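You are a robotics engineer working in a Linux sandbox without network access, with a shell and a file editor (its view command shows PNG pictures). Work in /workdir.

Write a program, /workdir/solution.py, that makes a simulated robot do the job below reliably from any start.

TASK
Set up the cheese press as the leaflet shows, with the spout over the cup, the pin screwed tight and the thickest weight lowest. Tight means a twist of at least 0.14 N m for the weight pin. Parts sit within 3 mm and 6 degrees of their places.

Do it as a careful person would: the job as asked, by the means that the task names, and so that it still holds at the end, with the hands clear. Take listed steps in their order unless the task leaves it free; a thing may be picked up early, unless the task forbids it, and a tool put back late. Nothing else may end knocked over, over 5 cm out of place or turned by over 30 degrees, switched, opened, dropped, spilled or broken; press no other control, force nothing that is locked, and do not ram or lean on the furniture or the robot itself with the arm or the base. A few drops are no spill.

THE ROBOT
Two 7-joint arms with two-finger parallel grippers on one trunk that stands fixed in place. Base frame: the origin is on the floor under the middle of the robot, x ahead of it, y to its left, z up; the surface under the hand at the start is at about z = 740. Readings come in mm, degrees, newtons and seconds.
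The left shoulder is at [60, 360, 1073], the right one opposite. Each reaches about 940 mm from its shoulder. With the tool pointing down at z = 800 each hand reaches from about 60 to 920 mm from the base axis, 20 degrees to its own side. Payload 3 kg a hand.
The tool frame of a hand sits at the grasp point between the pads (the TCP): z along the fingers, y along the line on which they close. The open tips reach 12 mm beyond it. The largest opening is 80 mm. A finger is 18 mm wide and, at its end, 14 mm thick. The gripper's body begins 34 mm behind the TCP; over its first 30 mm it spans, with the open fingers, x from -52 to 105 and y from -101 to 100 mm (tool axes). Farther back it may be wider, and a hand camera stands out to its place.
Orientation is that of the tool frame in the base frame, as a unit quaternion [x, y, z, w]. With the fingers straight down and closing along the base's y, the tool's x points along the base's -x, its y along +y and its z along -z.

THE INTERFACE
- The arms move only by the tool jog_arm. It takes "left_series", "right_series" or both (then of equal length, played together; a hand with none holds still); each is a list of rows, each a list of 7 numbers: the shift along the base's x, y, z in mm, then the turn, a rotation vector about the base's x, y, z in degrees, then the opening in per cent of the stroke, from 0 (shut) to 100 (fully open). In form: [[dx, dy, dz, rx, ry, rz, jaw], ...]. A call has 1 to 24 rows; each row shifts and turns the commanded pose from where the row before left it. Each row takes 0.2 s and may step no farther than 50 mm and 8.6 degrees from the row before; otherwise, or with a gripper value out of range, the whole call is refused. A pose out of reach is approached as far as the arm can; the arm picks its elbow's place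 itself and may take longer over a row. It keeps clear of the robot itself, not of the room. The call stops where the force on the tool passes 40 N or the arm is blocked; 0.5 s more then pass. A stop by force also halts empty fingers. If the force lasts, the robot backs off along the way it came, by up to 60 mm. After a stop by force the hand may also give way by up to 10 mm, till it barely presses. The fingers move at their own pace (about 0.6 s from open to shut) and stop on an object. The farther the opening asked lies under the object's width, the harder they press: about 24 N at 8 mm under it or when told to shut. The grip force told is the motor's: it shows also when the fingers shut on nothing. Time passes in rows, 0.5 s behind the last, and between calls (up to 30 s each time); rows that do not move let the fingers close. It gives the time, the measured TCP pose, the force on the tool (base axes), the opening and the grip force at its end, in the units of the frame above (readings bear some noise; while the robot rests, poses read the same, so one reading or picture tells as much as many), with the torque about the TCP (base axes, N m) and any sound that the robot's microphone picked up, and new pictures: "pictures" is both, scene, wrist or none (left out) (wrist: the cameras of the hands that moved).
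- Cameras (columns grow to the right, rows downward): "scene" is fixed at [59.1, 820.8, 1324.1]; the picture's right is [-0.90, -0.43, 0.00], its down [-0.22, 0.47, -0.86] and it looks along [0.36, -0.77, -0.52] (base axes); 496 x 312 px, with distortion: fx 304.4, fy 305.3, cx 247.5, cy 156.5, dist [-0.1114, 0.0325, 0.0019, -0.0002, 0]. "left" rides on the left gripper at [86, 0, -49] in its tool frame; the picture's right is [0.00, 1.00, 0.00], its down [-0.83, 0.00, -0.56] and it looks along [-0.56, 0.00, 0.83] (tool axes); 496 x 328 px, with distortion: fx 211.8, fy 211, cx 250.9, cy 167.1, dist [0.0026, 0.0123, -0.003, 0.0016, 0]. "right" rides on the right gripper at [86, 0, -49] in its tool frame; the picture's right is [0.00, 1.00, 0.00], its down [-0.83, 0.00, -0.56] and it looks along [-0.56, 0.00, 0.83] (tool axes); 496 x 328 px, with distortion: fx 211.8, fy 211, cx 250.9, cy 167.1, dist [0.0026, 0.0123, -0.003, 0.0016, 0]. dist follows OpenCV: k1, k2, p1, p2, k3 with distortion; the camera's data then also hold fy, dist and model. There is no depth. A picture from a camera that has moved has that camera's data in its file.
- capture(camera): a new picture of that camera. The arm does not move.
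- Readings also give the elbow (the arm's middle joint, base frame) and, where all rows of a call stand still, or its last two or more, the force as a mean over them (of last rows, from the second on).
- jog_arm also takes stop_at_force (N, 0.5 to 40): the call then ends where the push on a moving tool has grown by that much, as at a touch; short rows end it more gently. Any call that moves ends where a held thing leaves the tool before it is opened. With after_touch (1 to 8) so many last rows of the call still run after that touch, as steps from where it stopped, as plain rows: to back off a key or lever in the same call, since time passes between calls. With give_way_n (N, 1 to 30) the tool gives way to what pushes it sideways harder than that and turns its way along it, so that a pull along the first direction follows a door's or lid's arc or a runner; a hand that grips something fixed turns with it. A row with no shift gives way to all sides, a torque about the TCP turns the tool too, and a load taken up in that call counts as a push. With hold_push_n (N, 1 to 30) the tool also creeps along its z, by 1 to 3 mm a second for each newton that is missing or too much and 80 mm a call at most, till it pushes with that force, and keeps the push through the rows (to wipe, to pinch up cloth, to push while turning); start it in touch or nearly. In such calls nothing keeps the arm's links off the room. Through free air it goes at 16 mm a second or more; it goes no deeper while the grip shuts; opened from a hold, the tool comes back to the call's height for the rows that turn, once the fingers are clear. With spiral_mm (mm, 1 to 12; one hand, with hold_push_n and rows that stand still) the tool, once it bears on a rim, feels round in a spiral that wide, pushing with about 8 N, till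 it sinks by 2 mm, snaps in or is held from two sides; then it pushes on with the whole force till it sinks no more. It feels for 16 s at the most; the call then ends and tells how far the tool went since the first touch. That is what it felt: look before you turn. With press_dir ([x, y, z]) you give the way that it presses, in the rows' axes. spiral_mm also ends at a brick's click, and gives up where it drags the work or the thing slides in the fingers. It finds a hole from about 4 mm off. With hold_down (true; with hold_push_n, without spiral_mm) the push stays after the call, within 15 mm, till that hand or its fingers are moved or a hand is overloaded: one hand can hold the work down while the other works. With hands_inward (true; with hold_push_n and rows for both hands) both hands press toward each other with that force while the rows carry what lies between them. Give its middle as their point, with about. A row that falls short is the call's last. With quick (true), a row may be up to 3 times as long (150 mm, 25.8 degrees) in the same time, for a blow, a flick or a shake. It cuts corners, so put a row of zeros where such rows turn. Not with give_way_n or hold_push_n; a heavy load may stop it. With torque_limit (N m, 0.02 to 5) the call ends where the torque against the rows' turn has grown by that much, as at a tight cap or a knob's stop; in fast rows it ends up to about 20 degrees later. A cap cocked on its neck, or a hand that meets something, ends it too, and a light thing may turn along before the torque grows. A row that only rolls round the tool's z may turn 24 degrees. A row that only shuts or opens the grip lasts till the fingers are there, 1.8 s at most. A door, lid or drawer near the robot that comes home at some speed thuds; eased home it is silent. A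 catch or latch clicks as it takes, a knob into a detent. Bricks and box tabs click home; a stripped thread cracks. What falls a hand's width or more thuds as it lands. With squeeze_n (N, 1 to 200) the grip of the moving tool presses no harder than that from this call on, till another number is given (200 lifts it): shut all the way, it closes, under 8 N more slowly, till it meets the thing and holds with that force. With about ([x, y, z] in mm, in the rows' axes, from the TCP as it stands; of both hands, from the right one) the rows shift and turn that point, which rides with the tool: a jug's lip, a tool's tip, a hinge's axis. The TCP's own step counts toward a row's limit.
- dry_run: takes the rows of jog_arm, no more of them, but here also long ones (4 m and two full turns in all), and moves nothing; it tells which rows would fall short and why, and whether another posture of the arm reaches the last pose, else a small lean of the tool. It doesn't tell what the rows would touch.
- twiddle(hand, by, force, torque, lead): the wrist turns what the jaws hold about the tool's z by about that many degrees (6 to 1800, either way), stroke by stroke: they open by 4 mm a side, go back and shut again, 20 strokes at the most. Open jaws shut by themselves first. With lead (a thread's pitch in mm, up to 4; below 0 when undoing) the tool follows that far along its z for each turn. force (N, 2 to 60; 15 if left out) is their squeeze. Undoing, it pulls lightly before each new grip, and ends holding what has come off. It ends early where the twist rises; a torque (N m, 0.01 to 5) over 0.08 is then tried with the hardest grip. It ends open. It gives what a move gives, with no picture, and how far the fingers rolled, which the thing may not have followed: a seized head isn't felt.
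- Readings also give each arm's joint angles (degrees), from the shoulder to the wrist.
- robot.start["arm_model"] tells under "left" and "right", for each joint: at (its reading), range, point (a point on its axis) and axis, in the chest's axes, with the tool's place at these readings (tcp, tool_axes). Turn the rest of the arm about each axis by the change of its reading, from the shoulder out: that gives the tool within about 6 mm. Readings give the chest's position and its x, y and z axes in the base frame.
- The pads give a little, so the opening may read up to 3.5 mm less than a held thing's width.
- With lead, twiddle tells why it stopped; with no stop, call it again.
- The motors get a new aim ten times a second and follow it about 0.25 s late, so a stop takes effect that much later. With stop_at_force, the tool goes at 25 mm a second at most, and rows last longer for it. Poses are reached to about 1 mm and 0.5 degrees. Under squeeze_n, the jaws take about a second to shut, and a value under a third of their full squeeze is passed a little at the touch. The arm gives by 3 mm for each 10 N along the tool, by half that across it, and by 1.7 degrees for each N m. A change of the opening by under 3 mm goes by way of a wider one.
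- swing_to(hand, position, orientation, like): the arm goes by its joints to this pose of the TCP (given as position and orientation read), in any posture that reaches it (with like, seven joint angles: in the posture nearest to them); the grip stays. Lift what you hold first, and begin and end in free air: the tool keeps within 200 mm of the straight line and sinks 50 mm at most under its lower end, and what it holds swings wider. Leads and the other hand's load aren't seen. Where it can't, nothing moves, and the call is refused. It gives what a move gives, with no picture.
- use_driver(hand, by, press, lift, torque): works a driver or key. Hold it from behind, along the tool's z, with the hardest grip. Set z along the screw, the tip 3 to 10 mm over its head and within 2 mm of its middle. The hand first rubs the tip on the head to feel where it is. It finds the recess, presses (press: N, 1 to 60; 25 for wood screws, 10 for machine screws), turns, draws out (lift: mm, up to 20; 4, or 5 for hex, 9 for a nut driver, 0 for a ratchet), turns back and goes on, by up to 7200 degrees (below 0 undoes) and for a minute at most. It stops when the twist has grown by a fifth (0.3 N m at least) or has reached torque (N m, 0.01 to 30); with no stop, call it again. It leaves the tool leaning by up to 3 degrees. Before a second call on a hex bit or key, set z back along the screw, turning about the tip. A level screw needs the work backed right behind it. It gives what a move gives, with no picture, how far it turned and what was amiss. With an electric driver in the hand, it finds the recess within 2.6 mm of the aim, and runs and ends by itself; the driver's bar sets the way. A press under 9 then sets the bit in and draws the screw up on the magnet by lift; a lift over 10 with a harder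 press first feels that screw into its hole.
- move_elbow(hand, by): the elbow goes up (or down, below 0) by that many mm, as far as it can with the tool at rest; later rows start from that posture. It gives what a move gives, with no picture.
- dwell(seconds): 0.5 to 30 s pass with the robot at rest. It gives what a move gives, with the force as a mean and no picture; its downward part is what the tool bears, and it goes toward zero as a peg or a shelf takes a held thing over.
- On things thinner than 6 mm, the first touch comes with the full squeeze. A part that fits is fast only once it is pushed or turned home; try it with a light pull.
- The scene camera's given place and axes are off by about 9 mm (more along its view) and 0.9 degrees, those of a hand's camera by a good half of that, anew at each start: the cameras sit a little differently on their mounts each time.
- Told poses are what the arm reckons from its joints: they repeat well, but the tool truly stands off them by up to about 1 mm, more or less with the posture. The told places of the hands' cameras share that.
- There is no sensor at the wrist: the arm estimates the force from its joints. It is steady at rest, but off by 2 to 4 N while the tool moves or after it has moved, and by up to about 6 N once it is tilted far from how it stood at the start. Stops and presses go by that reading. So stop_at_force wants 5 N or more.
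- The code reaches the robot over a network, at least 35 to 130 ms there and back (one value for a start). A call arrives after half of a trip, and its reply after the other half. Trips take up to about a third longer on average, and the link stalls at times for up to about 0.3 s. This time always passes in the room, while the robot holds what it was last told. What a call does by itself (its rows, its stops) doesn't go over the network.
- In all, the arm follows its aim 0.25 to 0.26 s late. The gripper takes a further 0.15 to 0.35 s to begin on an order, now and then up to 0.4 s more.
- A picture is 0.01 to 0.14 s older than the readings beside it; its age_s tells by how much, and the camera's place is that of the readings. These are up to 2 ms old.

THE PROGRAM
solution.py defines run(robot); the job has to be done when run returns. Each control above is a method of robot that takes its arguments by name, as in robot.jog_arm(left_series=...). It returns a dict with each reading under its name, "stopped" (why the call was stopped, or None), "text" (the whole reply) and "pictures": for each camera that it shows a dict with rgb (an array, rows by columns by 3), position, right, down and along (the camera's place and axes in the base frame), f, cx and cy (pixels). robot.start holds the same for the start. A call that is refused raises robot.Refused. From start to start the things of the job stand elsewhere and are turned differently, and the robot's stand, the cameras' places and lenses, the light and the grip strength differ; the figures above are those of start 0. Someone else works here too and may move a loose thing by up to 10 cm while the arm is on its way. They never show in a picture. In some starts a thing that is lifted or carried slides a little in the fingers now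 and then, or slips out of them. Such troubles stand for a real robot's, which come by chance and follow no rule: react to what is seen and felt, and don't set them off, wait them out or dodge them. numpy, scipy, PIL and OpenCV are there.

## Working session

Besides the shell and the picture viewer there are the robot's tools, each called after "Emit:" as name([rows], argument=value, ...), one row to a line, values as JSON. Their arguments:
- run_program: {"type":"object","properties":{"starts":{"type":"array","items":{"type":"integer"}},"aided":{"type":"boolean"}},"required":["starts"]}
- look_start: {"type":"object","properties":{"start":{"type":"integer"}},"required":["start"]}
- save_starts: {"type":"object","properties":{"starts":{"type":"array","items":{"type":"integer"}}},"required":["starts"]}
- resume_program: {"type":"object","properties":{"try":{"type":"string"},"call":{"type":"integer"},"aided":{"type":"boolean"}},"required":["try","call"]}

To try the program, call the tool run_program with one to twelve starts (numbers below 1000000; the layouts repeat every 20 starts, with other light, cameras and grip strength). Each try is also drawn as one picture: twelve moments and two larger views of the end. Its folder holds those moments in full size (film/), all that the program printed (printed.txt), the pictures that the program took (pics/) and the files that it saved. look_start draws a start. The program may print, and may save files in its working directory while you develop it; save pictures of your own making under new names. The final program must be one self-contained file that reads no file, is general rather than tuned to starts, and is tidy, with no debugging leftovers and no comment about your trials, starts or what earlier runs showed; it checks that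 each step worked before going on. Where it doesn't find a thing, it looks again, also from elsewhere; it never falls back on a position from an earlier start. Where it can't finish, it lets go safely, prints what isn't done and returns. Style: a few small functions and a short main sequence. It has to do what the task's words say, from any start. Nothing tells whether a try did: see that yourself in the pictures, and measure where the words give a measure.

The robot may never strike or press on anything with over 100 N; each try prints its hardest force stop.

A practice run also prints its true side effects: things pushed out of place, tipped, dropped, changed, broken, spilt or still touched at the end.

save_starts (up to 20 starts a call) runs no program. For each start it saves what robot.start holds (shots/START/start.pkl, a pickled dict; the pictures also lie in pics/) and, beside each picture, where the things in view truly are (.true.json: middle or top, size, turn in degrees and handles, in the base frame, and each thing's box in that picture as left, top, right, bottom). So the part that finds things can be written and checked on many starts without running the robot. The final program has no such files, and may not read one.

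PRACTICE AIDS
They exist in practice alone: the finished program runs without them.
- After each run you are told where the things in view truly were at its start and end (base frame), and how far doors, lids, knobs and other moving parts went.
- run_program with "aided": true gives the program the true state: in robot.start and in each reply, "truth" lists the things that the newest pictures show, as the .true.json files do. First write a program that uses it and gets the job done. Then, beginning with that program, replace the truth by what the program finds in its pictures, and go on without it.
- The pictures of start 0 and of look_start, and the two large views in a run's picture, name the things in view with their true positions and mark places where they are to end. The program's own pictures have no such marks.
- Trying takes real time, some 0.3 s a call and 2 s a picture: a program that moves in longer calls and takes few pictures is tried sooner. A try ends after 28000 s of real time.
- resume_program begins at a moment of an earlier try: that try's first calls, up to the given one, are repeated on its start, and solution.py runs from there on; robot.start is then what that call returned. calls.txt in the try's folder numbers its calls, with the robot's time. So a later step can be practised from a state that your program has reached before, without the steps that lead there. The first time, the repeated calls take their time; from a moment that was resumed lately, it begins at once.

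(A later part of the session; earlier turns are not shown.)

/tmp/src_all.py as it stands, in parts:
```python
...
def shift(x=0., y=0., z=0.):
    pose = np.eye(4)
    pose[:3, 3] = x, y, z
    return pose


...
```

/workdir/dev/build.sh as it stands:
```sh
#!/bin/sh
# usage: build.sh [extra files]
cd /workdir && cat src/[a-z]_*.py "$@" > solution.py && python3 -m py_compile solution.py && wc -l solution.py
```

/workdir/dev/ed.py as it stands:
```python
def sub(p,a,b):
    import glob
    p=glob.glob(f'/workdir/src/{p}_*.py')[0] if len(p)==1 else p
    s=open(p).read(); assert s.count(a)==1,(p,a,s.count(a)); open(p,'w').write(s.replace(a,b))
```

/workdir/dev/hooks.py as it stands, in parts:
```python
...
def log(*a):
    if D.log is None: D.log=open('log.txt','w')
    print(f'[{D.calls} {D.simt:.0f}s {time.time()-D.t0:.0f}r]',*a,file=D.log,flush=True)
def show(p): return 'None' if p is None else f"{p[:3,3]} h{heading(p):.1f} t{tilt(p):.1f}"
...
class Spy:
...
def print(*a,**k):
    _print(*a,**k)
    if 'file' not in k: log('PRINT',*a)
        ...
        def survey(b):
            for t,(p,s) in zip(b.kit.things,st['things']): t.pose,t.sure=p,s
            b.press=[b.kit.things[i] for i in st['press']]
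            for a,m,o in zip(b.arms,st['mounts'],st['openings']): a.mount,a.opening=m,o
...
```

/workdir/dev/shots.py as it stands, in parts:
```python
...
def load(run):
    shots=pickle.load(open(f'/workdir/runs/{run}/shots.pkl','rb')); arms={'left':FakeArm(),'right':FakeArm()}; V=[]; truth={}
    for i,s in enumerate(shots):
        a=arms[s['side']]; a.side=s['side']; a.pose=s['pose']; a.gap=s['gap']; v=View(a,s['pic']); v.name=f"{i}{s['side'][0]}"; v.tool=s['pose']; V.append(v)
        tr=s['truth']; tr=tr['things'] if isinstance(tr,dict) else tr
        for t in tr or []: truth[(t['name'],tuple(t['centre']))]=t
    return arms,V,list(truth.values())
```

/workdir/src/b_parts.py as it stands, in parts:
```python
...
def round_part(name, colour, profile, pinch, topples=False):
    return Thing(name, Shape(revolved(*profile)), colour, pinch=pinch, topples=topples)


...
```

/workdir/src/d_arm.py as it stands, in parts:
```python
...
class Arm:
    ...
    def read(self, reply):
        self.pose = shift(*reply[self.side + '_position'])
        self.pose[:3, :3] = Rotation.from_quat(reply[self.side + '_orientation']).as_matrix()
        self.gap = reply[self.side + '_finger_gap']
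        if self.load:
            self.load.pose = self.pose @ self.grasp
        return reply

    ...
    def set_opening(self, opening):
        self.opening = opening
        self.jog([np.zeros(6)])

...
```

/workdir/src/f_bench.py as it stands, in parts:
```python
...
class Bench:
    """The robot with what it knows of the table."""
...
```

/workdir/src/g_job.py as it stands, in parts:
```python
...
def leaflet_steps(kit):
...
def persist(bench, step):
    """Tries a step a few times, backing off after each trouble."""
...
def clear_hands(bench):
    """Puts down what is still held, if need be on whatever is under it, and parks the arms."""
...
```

```bash
cd /workdir && cat src/f_*.py src/g_*.py
```

```text
# ---------------------------------------------------------------- moving and looking at the table

SURVEY = [(330, 470, 0), (340, 170, 25), (720, 170, 0), (760, 480, -30)]       # x, y to the arm's side, roll
HIGH = 1070.            # the hand passes over everything here


class Bench:
    """The robot with what it knows of the table."""

    def __init__(self, robot):
        self.robot, self.kit = robot, Kit()
        self.arms = [Arm(robot, 'right'), Arm(robot, 'left')]
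        self.press = [self.kit.base]        # the parts that are in place

    def heights(self, *but):
        return Heights(self.kit.known(*but))

    def holder(self):
        """The arm that holds something, if one does."""
        return next((arm for arm in self.arms if arm.load), None)

    def others(self, thing):
        """The things on the table that may hide this one."""
        return self.kit.known(thing, *[arm.load for arm in self.arms])

    # -- moving

    def travel(self, arm, goal):
        """Takes the hand to the goal, or as near over it as is roomy; the other hand makes way first."""
        for other in self.arms:
            if other is not arm and other.sign * other.pose[1, 3] < 480:
                self.park(other)
        self.go(arm, goal)

    def park(self, arm):
        self.go(arm, shift(400, 540 * arm.sign, 1130) @ DOWN)

    def go(self, arm, goal):
        way = best_way(arm, goal, self.heights(arm.load))
        if apart(arm.pose, way[0]) > 3:
            arm.expect_free(arm.follow(way[0], pace=20))
        arm.expect_free(arm.follow(*way[1:]))
        if apart(arm.pose, way[-1]) > 8 or angle_between(arm.pose, way[-1]) > 4:
            raise Trouble('the arm fell short of its goal')

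    def approach(self, arm, thing, aim, hover):
        """Comes down to so far over aim(), refitting the thing on the way; tells whether the aim has held."""
        planned, views = aim(), []
        self.travel(arm, raised(planned, hover + 45))
        while True:
            views = views[-1:] + [arm.look()]
            if not self.confirm(thing, views):
                self.find_again(thing)
                return False
            if len(views) == 1 and not self.undisturbed(arm, views, thing):
                return False
            if apart(aim(), planned) > 8 or angle_between(aim(), planned) > 6:
                return False
            above = (arm.pose - aim())[2, 3] - hover
            if above < 10:
                return True
            arm.creep(raised(aim(), hover if above < 80 else hover + 45))

    def view_from(self, arm, point, roll, z=HIGH, aside=0):
        """A picture of the point in a list, which is empty if the hand can't get there."""
        tool = arm.vantage(np.array(point, float), roll, z, aside)
        if tool is None:
            return []
        self.travel(arm, tool)
        return [arm.look()]

    def views_of(self, pose, rolls=(-40, 30, 100), z=HIGH):
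        """Pictures of a place from several sides, by the nearest free hand."""
        arm = max((arm for arm in self.arms if not arm.load), key=lambda arm: arm.sign * pose[1, 3])
        return [view for roll in rolls for view in self.view_from(arm, (*pose[:2, 3], TABLE + 30), roll, z)]

    def overview(self, twist=0):
        return [view for arm in self.arms[::-1] if not arm.load for x, y, roll in SURVEY
                for view in self.view_from(arm, (x, arm.sign * y, TABLE), roll + twist)]

    # -- finding

    def put(self, thing, pose):
        """Notes where a thing is; the base takes along what is built on it."""
        if thing is self.kit.base:
            for part in self.press[1:]:
                part.pose = pose @ inverse(thing.pose) @ part.pose
        thing.pose, thing.sure = pose, True

    def confirm(self, thing, views):
        """Refits a thing; tells whether the newest picture allows for it being about where it was."""
        if thing in self.kit.boards or not views:
            return True
        others = self.others(thing)
        if thing in self.press:
            pose = fit(thing, thing.pose, views, [4, 4, 1.5, .2, .2, 2 if thing.period else .01], others)
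        else:
            pose = settle(thing, thing.pose, views, others)
        if thing is self.kit.tray:
            pose = best_turn(thing, pose, views, others)
        telling = max(120, 2.2 * thing.shape.width)         # a shorter outline says too little
        share, size = agreement(thing, pose, views[-1:], others)
        if size > telling and share < FOUND:
            return False
        if agreement(thing, pose, views, others)[1] > telling:
            self.put(thing, pose)
        return True

    def missing(self, thing, views):
        """Tells whether the pictures should show the thing at its pose, but don't."""
        share, size = agreement(thing, thing.pose, views, self.others(thing))
        return size > 150 and share < .3

    def undisturbed(self, arm, views, but):
        """Tells whether the loose things in view have stayed; notes the new places of those that haven't."""
        stayed, here = True, arm.pose
        for thing in self.others(but):
            if thing.pinch and thing not in self.press + self.kit.posts and self.missing(thing, views):
                before = thing.pose
                self.search(thing, views if arm.load else self.views_of(before), True, [before])
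                stayed &= apart(before, thing.pose) < 10
        if stayed and apart(arm.pose, here) > 3:
            self.travel(arm, here)
        return stayed

    def free_places(self, thing, near, step):
        """Points where a thing may rest: anywhere near its last place, or else on the open table and the boards."""
        x0, x1, y0, y1 = np.repeat(thing.pose[:2, 3], 2) + [-240, 240, -240, 240] if near else AREA
        places = np.stack(np.meshgrid(np.arange(x0, x1, step), np.arange(y0, y1, step), TABLE), -1).reshape(-1, 3)
        boards = [board for board in self.kit.boards if board.pose is not None]
        if near:
            places = places[length((places - thing.pose[:3, 3])[:, :2]) < 240]
            under = boards if thing is self.kit.base else self.others(thing)
        elif thing.name == 'board':
            room = np.minimum(places[:, :2] - AREA[::2], AREA[1::2] - places[:, :2]).min(1)
            return places[np.all([room > 150] + [length(places - board.pose[:3, 3]) > 280 for board in boards], 0)]
        else:
            places, under = places[self.heights(thing, *boards).at(places, 3) <= TABLE], boards
        places[:, 2] = Heights(under).at(places)
        return places

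    def search(self, thing, views, near=False, likely=(), enough=FOUND):
        """Looks for a thing in pictures, at the likely poses too; tells whether it was found."""
        if not views:
            return False
        others = [other for other in self.others(thing) if thing is not self.kit.base or other not in self.press]
        places = functools.partial(self.free_places, thing, near)
        leans = [0, 90] if thing.topples and len(views) > 1 else [0]
        if near and thing in self.kit.posts:
            leans += [78, 65, 52]
        if thing.origins and thing in (self.kit.cup, self.kit.pusher):
            leans += [180]
        bare = [view.without(others) for view in views] if near else views
        scored = [guess for lean in leans for guess in guesses(thing, bare, places, lean)]
        poses = [pose for pose, score in scored if score >= .6 * max(score for _, score in scored)]
        twins = [middle(other, other.pose) for other in others if other.name == thing.name]
        best, found = enough + .15 * (len(views) < 2), None
        for pose in [*likely, *poses]:
            pose = settle(thing, pose, views, others, 12)
            share = agreement(thing, pose, bare, others)[0]
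            sunk = thing.pinch and moved(pose, thing.shape.sparse)[:, 2].min() < TABLE - 9
            if share > best and not sunk and all(length(middle(thing, pose) - twin) > 25 for twin in twins):
                best, found = share, pose
        thing.sure = found is not None
        if thing.sure:
            self.put(thing, found)
        return thing.sure

    def find_again(self, thing, likely=()):
        """Looks for a thing round its last place, then all over the table."""
        if thing.pose is not None and self.search(thing, self.views_of(thing.pose), True, [thing.pose, *likely]):
            return
        if not self.search(thing, self.overview(twist=45)):
            raise Trouble(f'the {thing.name} was not found')

    def calibrate(self, arm):
        """Learns the camera's place on the hand from pictures of the base, taken from all round."""
        base = self.kit.base
        for _ in range(3):
            centre = base.pose[:3, 3] + [0, 0, 50]
            views = [view for roll, aside in ((-75, .5), (-10, -.5), (50, .5), (110, 0), (165, -.5))
                     for view in self.view_from(arm, centre, roll, 1020, aside)]
            start = shift(*base.pose[:2, 3], TABLE) @ turn(z=heading(base.pose))
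            pose = pull(base, start, views, [10, 10, 1, .05, .05, 5], (), start,
                        (12, 12, 8, 6, 4, 3, 2, 1.5, 1.5), calibrate=True)
            pose = max(pose, pose @ turn(z=180), key=lambda way: agreement(base, way, views)[0])
            if len(views) > 2 and min(agreement(base, pose, [view])[0] for view in views) > .55:
                self.put(base, pose)
                return views
            arm.mount = np.eye(4)
            self.find_again(base)
        raise Trouble('the cameras could not be calibrated')

    def survey(self):
        """Calibrates the cameras and finds the things; what is missed is looked for again in its turn."""
        kit = self.kit
        for arm in self.arms:
            arm.follow(raised(arm.pose, max(0, HIGH - arm.pose[2, 3])))
        views = self.overview()
        if not self.search(kit.base, views, enough=.3):         # the cameras don't agree well as yet
            self.find_again(kit.base)
        views += [view for arm in self.arms for view in self.calibrate(arm)][::2]
        for view in views:
            view.mask_fingers()
        self.search_rest(views)
        if kit.unseen():
            self.search_rest(views + self.overview(twist=45))

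    def search_rest(self, views):
        kit = self.kit
        for thing in kit.unseen():
            if self.search(thing, views) and thing in kit.posts and tilt(thing.pose) < 10:
                foot = shift(*middle(thing, thing.pose)[:2], TABLE + BOARD)
                thing.pose = kit.holders[kit.posts.index(thing)].pose = foot
        for board in kit.boards:
            if board.sure and kit.plate.sure and apart(board.pose, kit.plate.pose) < 260:
                kit.rest.pose = board.pose


# ---------------------------------------------------------------- the job

TWIST = .3              # N m to which the pin is screwed
ASIDE = [(0, 0)] * 3 + [(1.2, 0), (-1.2, 0), (0, 1.2), (0, -1.2)]       # where a seat is tried
AWKWARD = 14            # a grip that costs more is worth changing on the way


class Step(typing.NamedTuple):
    """A part, the thing that it is set by, and its seat there."""
    part: Thing
    support: Thing
    seat: np.ndarray
    entry: float = 0        # how far over its seat it begins to enter
    slide: float = 0        # how far over its seat the hand has to let it go
    play: float = 6         # how far aside it may seem to be; most seats leave no play at all

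    def goal(self):
        return self.support.pose @ self.seat @ shift(z=self.slide)

    def met(self):
        off = inverse(self.support.pose @ self.seat) @ self.part.pose
        spin = wrapped(heading(off), self.part.period or 1)
        return length(off[:2, 3]) < self.play and -10 < off[2, 3] < 4 and tilt(off) < 4.5 and abs(spin) < 4


def leaflet_steps(kit):
    thick, medium, thin = kit.weights
    return [Step(kit.cup, kit.base, shift(CUP_RING, 0, 3.5), 4, play=2.4),
            *[Step(post, kit.base, shift(x, y, 28), 22) for post, (x, y) in zip(kit.posts, SOCKETS)],
            Step(kit.tray, kit.base, shift(z=50), 4, play=2),
            Step(kit.mould, kit.base, shift(z=53.5), 10, play=1.8),
            Step(kit.follower, kit.mould, shift(z=55), 25),
            Step(kit.pusher, kit.follower, shift(z=10), 24),
            Step(kit.plate, kit.base, shift(z=159), 41),
            Step(kit.pin, kit.plate, shift(z=40), 6),
            Step(thick, kit.plate, shift(z=14), 77, slide=16),
            Step(medium, kit.plate, shift(z=44), 47),
            Step(thin, kit.plate, shift(z=62), 29)]


def spare_steps(bench, part):
    """Steps that set a part down where there is room for it, those at a handy distance from the press first."""
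    kit, heights = bench.kit, bench.heights(part)
    seats = [] if part in kit.posts else [turn(z=spin) for spin in range(0, part.period or 1, 90)]
    if tilt(part.pose) > 45:
        seats += [turn(z=spin) @ shift(z=3) @ on_its_side(part) for spin in range(0, 360, 90)]
    steps = [Step(part, board, shift(x, y, BOARD) @ seat) for board in kit.boards if board.sure
             for x in (-90, 0, 90) for y in (-90, 0, 90) for seat in seats]
    steps = [step for step in steps if heights.rise(moved(step.goal(), part.shape.sparse))[-2] < 1]
    if part in kit.posts:
        steps += [Step(part, holder, shift(), 20) for holder in kit.holders if holder.pose is not None
                  and heights.at(holder.pose[:3, 3]) < holder.pose[2, 3] + 30]
    return sorted(steps, key=lambda step: abs(apart(step.goal(), kit.base.pose) - 280))


def plan(bench, step):
    """The step to take now, with its arm and grip: the step itself, or a stop on the way to change the grip."""
    now, part, heights = step, step.part, bench.heights(step.part)
    start = part.pose
    if apart(start, step.goal()) < 8 and tilt(start) < 6:       # caught on its seat's rim: taken as it was brought
        start = shift(*step.goal()[:3, 3]) @ turn(z=heading(start))
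    cost, arm, grip = best_grip(bench.arms, part, start, step.goal(), heights)
    for stop in spare_steps(bench, part):
        if cost > AWKWARD and (second := best_grip(bench.arms, part, stop.goal(), step.goal(), heights)[0]) + 4 < cost:
            first, *hold = best_grip(bench.arms, part, start, stop.goal(), heights)
            if first + 4 < cost:
                cost, now, (arm, grip) = max(first, second) + 4, stop, hold
    if arm is None:
        raise Trouble(f'the {part.name} is out of reach')
    return now, arm, grip


def pick(bench, step):
    """Takes up a step's part; gives the step for which it is held."""
    part = step.part
    if tilt(part.pose) > 45:        # only close pictures tell its ends apart
        bench.confirm(part, bench.views_of(part.pose, (-70, -10, 50, 110, 160), TABLE + 130))
    for _ in range(4):
        now, arm, grip = plan(bench, step)
        if part is bench.kit.plate and now is step:       # in the hand it will hide the press
            bench.confirm(step.support, bench.view_from(arm, step.goal()[:3, 3] - [0, 0, 100], 30))
        arm.opening = part.pinch[3]
        if bench.approach(arm, part, lambda: part.pose @ grip, 35):
            arm.creep(part.pose @ grip)
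            arm.take(part)
            return now
    raise Trouble(f'the {part.name} does not stay where it is seen')


def best_spin(bench, arm, step):
    """The turn about its own axis in which the held part is set down best, or None."""
    part = step.part
    spins = TURNS[SPINS % (part.period or 5) == 0]
    costs = strain(arm, part, step.goal(), step.goal() @ spins @ inverse(arm.grasp), bench.heights(part))
    return spins[costs.argmin()] if np.isfinite(costs).any() else None


def place(bench, arm, step):
    """Sets the held part into its seat, lets go and measures where it stands."""
    def aim():
        return shift(*aside) @ step.goal() @ spin @ inverse(arm.grasp)

    entry = step.entry - step.slide
    for tried, aside in enumerate(ASIDE):
        spin = best_spin(bench, arm, step)
        if spin is None:
            raise Trouble(f'the {step.part.name} cannot be set down from this grip')
        if bench.approach(arm, step.support, aim, entry + 8) and arm.insert(aim(), entry, 3 + tried / 4):
            arm.let_go(step.slide)
            views = [arm.look()]
            step.part.sure = bench.confirm(step.part, views)
            bench.confirm(step.support, views)
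            return
    raise Trouble('it does not go in')


def grip_pin(bench):
    """Puts the open fingers round the pin on the plate, straight from above."""
    pin, plate = bench.kit.pin, bench.kit.plate
    seat = shift(z=(inverse(plate.pose) @ pin.pose)[2, 3])
    _, arm, grip = best_grip(bench.arms, pin, plate.pose @ seat, plate.pose @ seat, bench.heights(pin), pitches=[0])
    if arm is None:
        raise Trouble('the pin is out of reach')
    arm.opening = pin.pinch[3]
    if not bench.approach(arm, plate, lambda: plate.pose @ seat @ grip, 35):
        raise Trouble('the plate has moved')
    arm.creep(plate.pose @ seat @ grip)
    return arm


def let_go_of_pin(bench, arm):
    """Opens the fingers and rises; measures how the plate stands over the base, and that the pin is down."""
    kit = bench.kit
    arm.set_opening(kit.pin.pinch[3])
    arm.creep(raised(arm.pose, 45))
    views = bench.views_of(kit.base.pose)
    seen = views and bench.confirm(kit.base, views) and bench.confirm(kit.plate, views)
    kit.pin.pose = home = kit.plate.pose @ shift(z=33)
    if not (seen and bench.confirm(kit.pin, views)) or apart(kit.pin.pose, home) > 3.5:
        raise Trouble('the pin is not seen screwed home')
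    kit.pin.pose = home


def tighten(bench):
    """Screws the pin home. That takes the plate along as far as the posts allow, so it is brought back."""
    base, plate = bench.kit.base, bench.kit.plate
    arm = grip_pin(bench)
    for _ in range(4):
        reply = arm.read(bench.robot.twiddle(hand=arm.side, by=1800, force=20, torque=TWIST, lead=1.25))
        if 'torque asked' in reply['text']:
            break
    else:
        raise Trouble('the pin does not get tight')
    let_go_of_pin(bench, arm)
    for _ in range(3):
        back, twist = (base.pose - plate.pose)[:2, 3], wrapped(heading(base.pose) - heading(plate.pose), 180)
        if length(back) > .9 or abs(twist) > .8:
            arm = grip_pin(bench)
            arm.set_opening(0)
            arm.follow(shift(*back) @ arm.pose @ turn(z=-twist), pace=1, stop_at_force=6)
            plate.pose = shift(*back) @ plate.pose @ turn(z=twist)
            let_go_of_pin(bench, arm)


def handiest_post(bench, step):
    """The posts are alike: one that has fallen among the others waits till these are out of its way."""
    post = step.part
    standing = [other for other in bench.kit.posts if other.sure and other not in bench.press and tilt(other.pose) < 10]
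    if standing and tilt(post.pose) > 10 and not bench.holder():
        if best_grip(bench.arms, post, post.pose, step.goal(), bench.heights(post))[0] > 2 * AWKWARD:
            post.pose, standing[0].pose = standing[0].pose, post.pose


def carry_out(bench, step):
    """Brings a part to its seat from wherever it is."""
    part = step.part
    if not part.sure:
        bench.find_again(part, likely=[step.support.pose @ step.seat, *part.origins])
    if part in bench.kit.posts:
        handiest_post(bench, step)
    while bench.holder() or not step.met():
        now = step if bench.holder() else pick(bench, step)
        place(bench, bench.holder(), now)
        if not part.sure or now is step and not step.met():
            raise Trouble(f'the {part.name} does not sit in its place')
    if part is bench.kit.pin and step.support is bench.kit.plate:
        tighten(bench)


def set_aside(bench):
    """Puts down whatever a hand still holds."""
    arm = bench.holder()
    if arm:
        step = next((step for step in spare_steps(bench, arm.load) if best_spin(bench, arm, step) is not None), None)
        if step is None:
            raise Trouble(f'there is no room for the {arm.load.name}')
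        place(bench, arm, step)


def persist(bench, step):
    """Tries a step a few times, backing off after each trouble."""
    for tried in range(6):
        try:
            if tried in (2, 4):
                set_aside(bench)
            return carry_out(bench, step._replace(play=step.play + .25 * tried))
        except (Trouble, bench.robot.Refused) as trouble:
            print(f'{step.part.name}: {trouble}')
            for arm in bench.arms:
                arm.back_off(bench.heights(arm.load))
    raise Trouble(f'the {step.part.name} could not be put in place')


def make_room(bench, step, part):
    """Moves a part that is needed later, if it would be hard to reach once the step is done."""
    def cost(start, goal, heights):
        return best_grip(bench.arms, part, start, goal, heights)[0]

    built = copy.copy(step.part)
    built.pose = step.goal()
    if part.sure and length((part.pose - built.pose)[:2, 3]) < 240:
        now, then = bench.heights(part), Heights(bench.kit.known(part, step.part) + [built])
        if cost(part.pose, part.pose, then) > max(AWKWARD, cost(part.pose, part.pose, now) + 8):
            for stop in spare_steps(bench, part):
                spot = stop.goal()
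                if cost(spot, spot, then) < AWKWARD - 4 and np.isfinite(cost(part.pose, spot, now)):
                    return persist(bench, stop)


def inspect(bench):
    """Looks at the finished press from several sides."""
    views = bench.views_of(bench.kit.base.pose)
    for part in bench.press:
        bench.confirm(part, views)
    amiss = [part.name for part in bench.press if bench.missing(part, views)]
    print('Not seen in place: ' + ', '.join(amiss) if amiss else 'The press is set up.')


def clear_hands(bench):
    """Puts down what is still held, if need be on whatever is under it, and parks the arms."""
    try:
        set_aside(bench)
    except Trouble:
        if arm := bench.holder():
            arm.follow(raised(arm.pose, TABLE - arm.pose[2, 3]), pace=5, stop_at_force=6)
            arm.let_go(0)
    for arm in bench.arms:
        bench.park(arm)


def run(robot):
    bench = Bench(robot)
    steps = leaflet_steps(bench.kit)
    try:
        bench.survey()
        for number, step in enumerate(steps, 1):
            for later in steps[number:]:
                make_room(bench, step, later.part)
            persist(bench, step)
            bench.press.append(step.part)
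        inspect(bench)
    except (Trouble, robot.Refused) as trouble:
        left = [step.part.name for step in steps if step.part not in bench.press]
        print(f'Stopped: {trouble}. Not done:', ', '.join(left) or 'the last look')
    try:
        clear_hands(bench)
    except (Trouble, robot.Refused) as trouble:
        print('The hands could not be cleared:', trouble)
```

```bash
cd /workdir && cat dev/tight_test.py && cat dev/ed.py && cat dev/lg.sh && ls runs | tail -15 && cat runs/023_start109/printed.txt | head -30 && sed -n 50,80p runs/023_start109/calls.txt | cut -c1-200 && awk 'length>120' src/*.py
```

```text
RESUME='/workdir/runs/020_start80/state_384.pkl'
def _run(robot):
    bench=Bench(robot); bench.survey(); arm=grip_pin(bench)
    def yaws():
        robot.capture(camera=arm.side); T={x['name']:x for x in D.truth}
        return f"pin {T['weight pin']['yaw']} z {T['weight pin']['centre'][2]} plate {T['press plate']['yaw']}"
    def roll(step,n,limit,look=True):
        h=heading(arm.pose)
        for i in range(n):
            s=arm.jog([[0,0,0,0,0,step/2]]*2+[[0]*6]*5); r=D.last
            t=r[arm.side+'_torque'][2]; print('%.1f %.2f'%(wrapped(heading(arm.pose)-h),t),yaws() if look and i%2 else '',s or '',end=' | ')
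            if abs(t)>limit: break
        print()
    print('free air'); roll(3,5,1,False); roll(-3,10,1,False); roll(3,5,1,False)
    arm.set_opening(0); print(yaws())
    print('undoing way'); roll(3,20,.8)
    print('tightening way'); roll(-3,26,.5)
    arm.set_opening(42); arm.creep(raised(arm.pose,60))
def sub(p,a,b):
    import glob
    p=glob.glob(f'/workdir/src/{p}_*.py')[0] if len(p)==1 else p
    s=open(p).read(); assert s.count(a)==1,(p,a,s.count(a)); open(p,'w').write(s.replace(a,b))
#!/bin/sh
# lg.sh RUN PATTERN N : short log from the first match on
awk "/$2/{f=1} f" /workdir/runs/$1/log.txt | sed -e 's/STOP stopped in \(row [0-9]*\).*got \[/STOP \1 [/' -e 's/ \(left\|right\) joints allow.*//' -e 's/^\[\([0-9]*\) [0-9]*s [0-9]*r\]/\1/' -e "s/jog_arm {'stop_at_force': \([0-9]\)}/f\1/" | cut -c1-150 | head -$3
020_start89
020_start91
020_start92
021_start80
022_start80
023_start100
023_start101
023_start102
023_start103
023_start104
023_start105
023_start106
023_start107
023_start108
023_start109
cup: it slipped out of the fingers
cup: the cup does not stay where it is seen
cup: the cup does not stay where it is seen
cup: the cup does not stay where it is seen
cup: the cup does not stay where it is seen
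cup: the cup does not stay where it is seen
Stopped: the cup could not be put in place. Not done: cup, post, post, post, post, tray, mould, follower, pusher, plate, pin, thick weight, medium weight, thin weight
50 126.7 s jog_arm
51 129.1 s jog_arm
52 129.2 s capture
53 130.1 s jog_arm
54 132.7 s jog_arm
55 132.8 s capture
56 133.8 s jog_arm
57 135.9 s jog_arm
58 137.7 s jog_arm
59 139.4 s jog_arm
60 142.1 s jog_arm
61 143.7 s jog_arm
62 145.2 s jog_arm
63 147.2 s jog_arm
64 147.3 s capture
65 150.3 s jog_arm
66 150.4 s capture
67 153.5 s jog_arm
68 153.5 s capture
69 163.0 s jog_arm
70 165.2 s jog_arm
71 165.2 s capture
72 168.1 s jog_arm
73 168.2 s capture
74 170.8 s jog_arm
75 170.9 s capture
76 173.8 s jog_arm
77 173.8 s capture
78 176.3 s jog_arm
79 176.4 s capture
80 199.3 s jog_arm
        self.pusher = round_part('pusher', 'wood', [(0, 25), (12, 25), (12, 0), (23, 0), (23, 38.5), (21.2, 40), (0, 40)],
```

```bash
cd /workdir && ls shots/109 shots/109/pics && python3 -c "
import json,glob
for f in glob.glob('shots/109/**/*.true.json',recursive=True):
    d=json.load(open(f))
    th=d['things'] if isinstance(d,dict) else d
    for t in th:
        if 'cup' in t['name'] or 'board' in t['name'] or 'base' in t['name']: print(f,t['name'],t.get('centre'),t.get('yaw'))
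"; sed -n 55,64p runs/023_start109/calls.txt; ls runs/023_start109 runs/023_start109/film
```

```text
shots/109:
pics
start.pkl

shots/109/pics:
000_left.json
000_left.png
000_left.true.json
000_right.json
000_right.png
000_right.true.json
000_scene.json
000_scene.png
000_scene.true.json
shots/109/pics/000_scene.true.json press base [518.0, -82.0, 767.0] -90.0
shots/109/pics/000_scene.true.json whey cup [626.0, -609.0, 761.0] 116.0
shots/109/pics/000_right.true.json press base [518.0, -82.0, 767.0] -90.0
shots/109/pics/000_right.true.json whey cup [626.0, -609.0, 761.0] 116.0
shots/109/pics/000_left.true.json press base [518.0, -82.0, 767.0] -90.0
shots/109/pics/000_left.true.json whey cup [626.0, -609.0, 761.0] 116.0
55 132.8 s capture
56 133.8 s jog_arm
57 135.9 s jog_arm
58 137.7 s jog_arm
59 139.4 s jog_arm
60 142.1 s jog_arm
61 143.7 s jog_arm
62 145.2 s jog_arm
63 147.2 s jog_arm
64 147.3 s capture
runs/023_start109:
calls.txt
film
film.png
pics
printed.txt
solution.py

runs/023_start109/film:
00_0s.png
01_27s.png
02_58s.png
03_78s.png
04_134s.png
05_174s.png
06_252s.png
07_353s.png
08_484s.png
09_582s.png
10_759s.png
11_951s.png
```

```bash
cd /workdir && python3 - <<'E'
exec(open('/workdir/dev/ed.py').read())
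sub('b',"""        self.pusher = round_part('pusher', 'wood', [(0, 25), (12, 25), (12, 0), (23, 0), (23, 38.5), (21.2, 40), (0, 40)],
                                 (0, 32, 46, 64), topples=True)""","""        self.pusher = round_part('pusher', 'wood', [(0, 25), (12, 25), (12, 0), (23, 0), (23, 38.5), (21.2, 40),
                                                    (0, 40)], (0, 32, 46, 64), topples=True)""")
sub('f',"""        if thing.origins and thing in (self.kit.cup, self.kit.pusher):""","""        if thing.origins and thing in (self.kit.cup, self.kit.pusher) and len(views) > 1:""")
E
cat > dev/inv_test.py <<'E'
def _run(spy):
    st=pickle.load(open('/workdir/shots/109/start.pkl','rb')); spy.start={**st,**spy.start}
    bench=Bench(spy); 
    for arm in bench.arms: arm.set_opening(80)
    bench.survey(); kit=bench.kit; cup=kit.cup
    log('after survey',cup.sure,show(cup.pose))
    cup.origins=[shift(626,-609,740)]; cup.pose=shift(626,-609,790); cup.sure=False
    step=leaflet_steps(kit)[0]
    try: persist(bench,step)
    except Trouble as t: print('failed',t)
    clear_hands(bench)
E
sh dev/build.sh dev/hooks.py dev/inv_test.py
```

```text
1477 solution.py
```

Emit:
resume_program(try="023_start109", call=62, aided=true)

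```text
start 109: the program ran to its end; ended at 569 s after 173 calls; force stops 0; side effects: none; picture: runs/025_start109/film.png
truly, at the start (base frame, mm): press base middle [518.0, -82.0, 767.0], turned -90.0 degrees; guide post middle [617.0, -252.0, 834.0], turned -90.0 degrees; guide post middle [617.0, -307.0, 834.0], turned -90.0 degrees; guide post middle [617.0, -362.0, 834.0], turned -90.0 degrees; guide post middle [617.0, -417.0, 834.0], turned -90.0 degrees; drip tray middle [379.0, 124.0, 758.0], turned -20.0 degrees; filled cheese mould middle [416.0, 364.0, 788.0], turned -98.0 degrees; mould follower middle [688.0, -430.0, 762.0], turned -89.0 degrees; pusher block middle [367.0, -261.0, 768.0], turned 28.0 degrees; press plate middle [573.0, 155.0, 780.0], turned -92.0 degrees; thick weight middle [368.0, -401.0, 763.0], turned 62.0 degrees; medium weight middle [543.0, -236.0, 757.0], turned 72.0 degrees; thin weight middle [485.0, -574.0, 746.0], turned -74.0 degrees; whey cup middle [626.0, -609.0, 761.0], turned 116.0 degrees; weight pin middle [576.0, -446.0, 777.0], turned 87.0 degrees; leaflet middle [802.0, -62.0, 873.0], turned -85.0 degrees
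truly, at the end (base frame, mm): press base middle [518.0, -82.0, 767.0], turned -90.0 degrees; guide post middle [617.0, -252.0, 834.0], turned -90.0 degrees; guide post middle [617.0, -307.0, 834.0], turned -90.0 degrees; guide post middle [617.0, -362.0, 834.0], turned -90.0 degrees; guide post middle [617.0, -417.0, 834.0], turned -90.0 degrees; drip tray middle [379.0, 124.0, 758.0], turned -20.0 degrees; filled cheese mould middle [416.0, 364.0, 788.0], turned -98.0 degrees; mould follower middle [688.0, -430.0, 762.0], turned -89.0 degrees; pusher block middle [367.0, -261.0, 768.0], turned 28.0 degrees; press plate middle [573.0, 155.0, 780.0], turned -92.0 degrees; thick weight middle [368.0, -401.0, 763.0], turned 62.0 degrees; medium weight middle [543.0, -236.0, 757.0], turned 72.0 degrees; thin weight middle [485.0, -574.0, 746.0], turned -74.0 degrees; whey cup middle [448.0, -81.0, 765.0], turned -161.0 degrees; weight pin middle [576.0, -446.0, 777.0], turned 87.0 degrees; parts board middle [492.0, -372.0, 754.0], turned -90.0 degrees
cup: the cup does not sit in its place
cup: it slipped out of the fingers
```

```bash
cd /workdir && sh dev/lg.sh 025_start109 "after survey" 90
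```

```text
43 after survey True [ 541.1 -747.3  734.4] h0.3 t8.1
43 STEP cup (robot calls took 102r)
52   search cup 3 True [ 538.2 -746.5  781.2] h-0.0 t179.2 0.89 443 err=[-0.5  0.5 -0.7] tilt 180
63   #24 confirm cup True [ 539.1 -746.5  781.2] h-0.0 t179.3 d [ 0.9 -0.  -0. ] 0.64 277 err=[-0.1  0.4 -0.8] tilt 180
63  plan cup VIA [ 491.7 -393.1  777.8] h90.0 t90.0 right pitch 115
66   #25 confirm cup True [ 537.5 -748.6  776.2] h-0.0 t179.5 d [-1.6 -2.1 -5.1] 0.91 192 err=[-1.5 -1.5 -5.8] tilt 180
70   #26 confirm cup True [ 537.8 -747.9  777.3] h0.2 t172.5 d [0.3 0.7 1.2] 0.92 234 err=[ 0.6  1.1 -4.5] tilt 180
70   approach again
70  plan cup VIA [ 491.7 -393.1  777.8] h90.0 t90.0 right pitch 115
73   #27 confirm cup True [ 539.5 -746.3  775.7] h0.1 t174.8 d [ 1.7  1.6 -1.6] 0.88 197 err=[ 1.7  2.2 -6.2] tilt 180
76   #28 confirm cup True [ 539.4 -746.5  777.5] h-0.1 t172.4 d [-0.1 -0.2  1.7] 0.93 262 err=[ 3.1  1.2 -4.3] tilt 180
80   took cup 48.0
83   #29 inhand cup d [ 2.1 -0.2 -1. ] [ 0.1 -0.1  0. ] 0.59 124 err=[-0.3  1.9  1.8] tilt 98
83   #29 confirm board True [ 491.7 -372.1  740.1] h0.0 t0.0 d [0. 0. 0.] 0.74 336 err=[-0.3 -0.1 -9.9] tilt 0 yaw 0.0
87   #30 inhand cup d [ 0.1  0.1 -0.1] [ 0.1 -0.2  0. ] 0.70 133 err=[-0.   2.1  2.9] tilt 97
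87   #30 confirm board True [ 491.7 -372.1  740.1] h0.0 t0.0 d [0. 0. 0.] 0.75 278 err=[-0.3 -0.1 -9.9] tilt 0 yaw 0.0
90   #31 inhand cup d [-0.   0.  -0.1] [ 0.2 -0.2  0. ] 0.74 133 err=[-0.   1.7  2.9] tilt 98
90   #31 confirm board True [ 491.7 -372.1  740.1] h0.0 t0.0 d [0. 0. 0.] 0.43 116 err=[-0.3 -0.1 -9.9] tilt 0 yaw 0.0
93   inserted True off [ 0.  -1.2  1.3] F [0.6, -2.4, 4.4]
97   #32 confirm cup False [ 491.7 -394.3  779.1] h90.4 t89.9 d [0. 0. 0.] 0.04 404 err=[-10.4   3.7   6.1] tilt 85
97   #32 confirm board True [ 491.7 -372.1  740.1] h0.0 t0.0 d [0. 0. 0.] 0.85 276 err=[-0.3 -0.1 -9.9] tilt 0 yaw 0.0
97  placed cup [-1.3 -0.1 -1.2] h25.0 t0.4 True
97 PRINT cup: the cup does not sit in its place
105   search cup 3 True [ 500.7 -397.5  770.7] h90.0 t84.9 0.65 448 err=[-0.5  0.4 -0.4] tilt 85
116   #40 confirm cup True [ 501.6 -397.8  770.8] h90.3 t84.3 d [ 0.8 -0.3  0.1] 0.69 265 err=[ 0.3  0.1 -0.1] tilt 85
116  plan cup VIA [ 401.7 -462.1  748.1] h0.0 t0.0 right pitch 42
118   #41 confirm cup True [ 501.4 -396.6  770.8] h90.4 t84.4 d [-0.2  1.2  0. ] 0.84 185 err=[ 0.1  1.3 -0.1] tilt 85
121   #42 confirm cup True [ 501.5 -396.9  770.8] h90.4 t84.5 d [ 0.1 -0.3 -0. ] 0.87 237 err=[ 0.1  1.  -0.2] tilt 85
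124   #43 confirm cup True [ 501.4 -396.9  770.4] h90.4 t84.3 d [-0.1 -0.  -0.4] 0.74 322 err=[ 0.1  1.  -0.5] tilt 85
128 PRINT cup: it slipped out of the fingers
129    jog_arm {} STOP stopped in row 3 (right hand): the held thing left the tool; the commanded pose is now the measured one [503.0, -361.5, 811.8] 
136   search cup 3 True [ 531.1 -366.5  747.8] h0.0 t0.0 0.86 763 err=[-0.9 -0.5 -0.2] tilt 0
136  plan cup direct right pitch 0
138   #47 confirm cup True [ 532.7 -365.1  746.6] h0.0 t0.0 d [ 1.6  1.4 -1.1] 0.82 471 err=[ 0.7  0.9 -1.4] tilt 0
145   search thin weight 3 True [ 484.1 -573.8  739.2] h-0.0 t0.0 0.91 591 err=[-0.9  0.2 -0.8] tilt 0
149   #51 confirm cup True [ 532.8 -365.2  746.7] h0.0 t0.0 d [ 0.1 -0.1  0.1] 0.79 535 err=[ 0.8  0.8 -1.3] tilt 0
152   #52 confirm cup True [ 532.3 -365.5  748.1] h0.0 t0.1 d [-0.4 -0.3  1.3] 0.80 742 err=[0.3 0.5 0.1] tilt 0
156   took cup 51.2
159   #53 inhand cup d [-0.2 -0.4 -0.4] [-0.4 -0.3 -0. ] 0.83 477 err=[0.7 0.1 0.4] tilt 0
159   #53 confirm base True [552.  -81.4 740.2] h-0.0 t0.1 d [0.6 1.  0. ] 0.74 1810 err=[-0.3  0.6  0.2] tilt 0 yaw -0.0
163   #54 inhand cup d [ 0.5 -0.4 -0. ] [ 0.1 -0.5 -0. ] 0.80 463 err=[ 0.3 -0.5  0.2] tilt 1
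163   #54 confirm base True [551.5 -81.6 740.4] h-0.3 t0.2 d [-0.5 -0.2  0.3] 0.64 1243 err=[-0.7  0.5  0.4] tilt 0 yaw -0.3
166    f6 STOP row 8 [448.8, -81.0, 777.8] F [1.4, -0.3, 1.0] T [-0.02, -0.19, 0.03] gap 51.2
166   inserted True off [ 0.4 -0.1  0.9] F [1.4, -0.3, 1.0]
170   #55 confirm cup True [448.3 -80.8 744.1] h4.4 t0.1 d [-0.1  0.3 -0.7] 0.68 607 err=[0.2 0.2 0.1] tilt 0
170   #55 confirm base True [551.7 -81.5 740.2] h0.1 t0.2 d [ 0.2  0.1 -0.3] 0.79 2439 err=[-0.6  0.3  0.2] tilt 0 yaw 0.1
170  placed cup [0.1 1.  0.4] h4.3 t0.2 True
173 END (robot calls took 528r)
```

View /workdir/runs/025_start109/film.png

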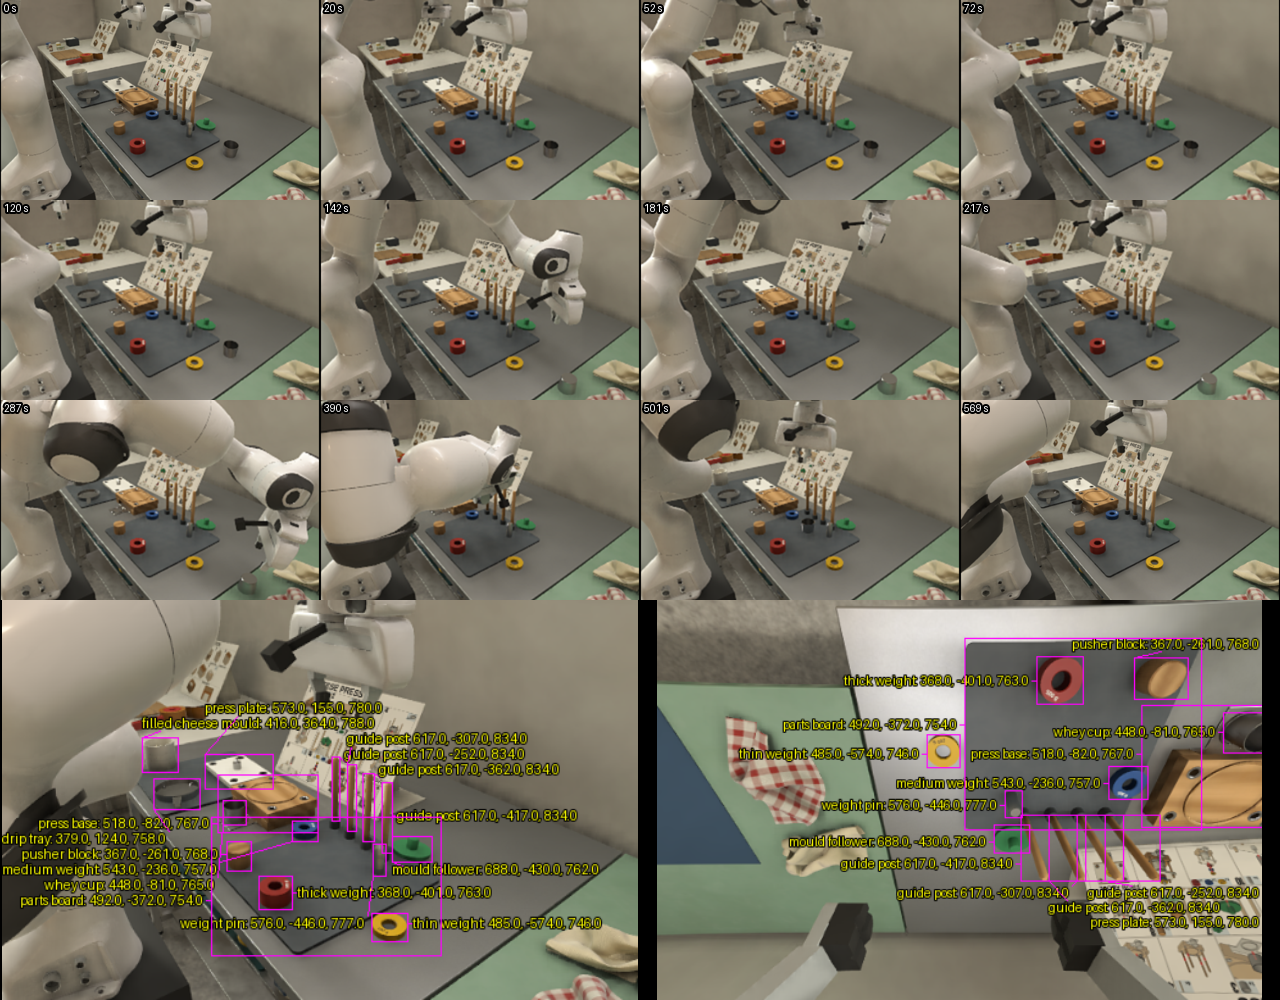

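```bash
cd /workdir && sh dev/build.sh && awk 'length>120' solution.py; cp solution.py dev/clean_v2.py; python3 -m pyflakes solution.py 2>/dev/null
```

```text
1387 solution.py
```

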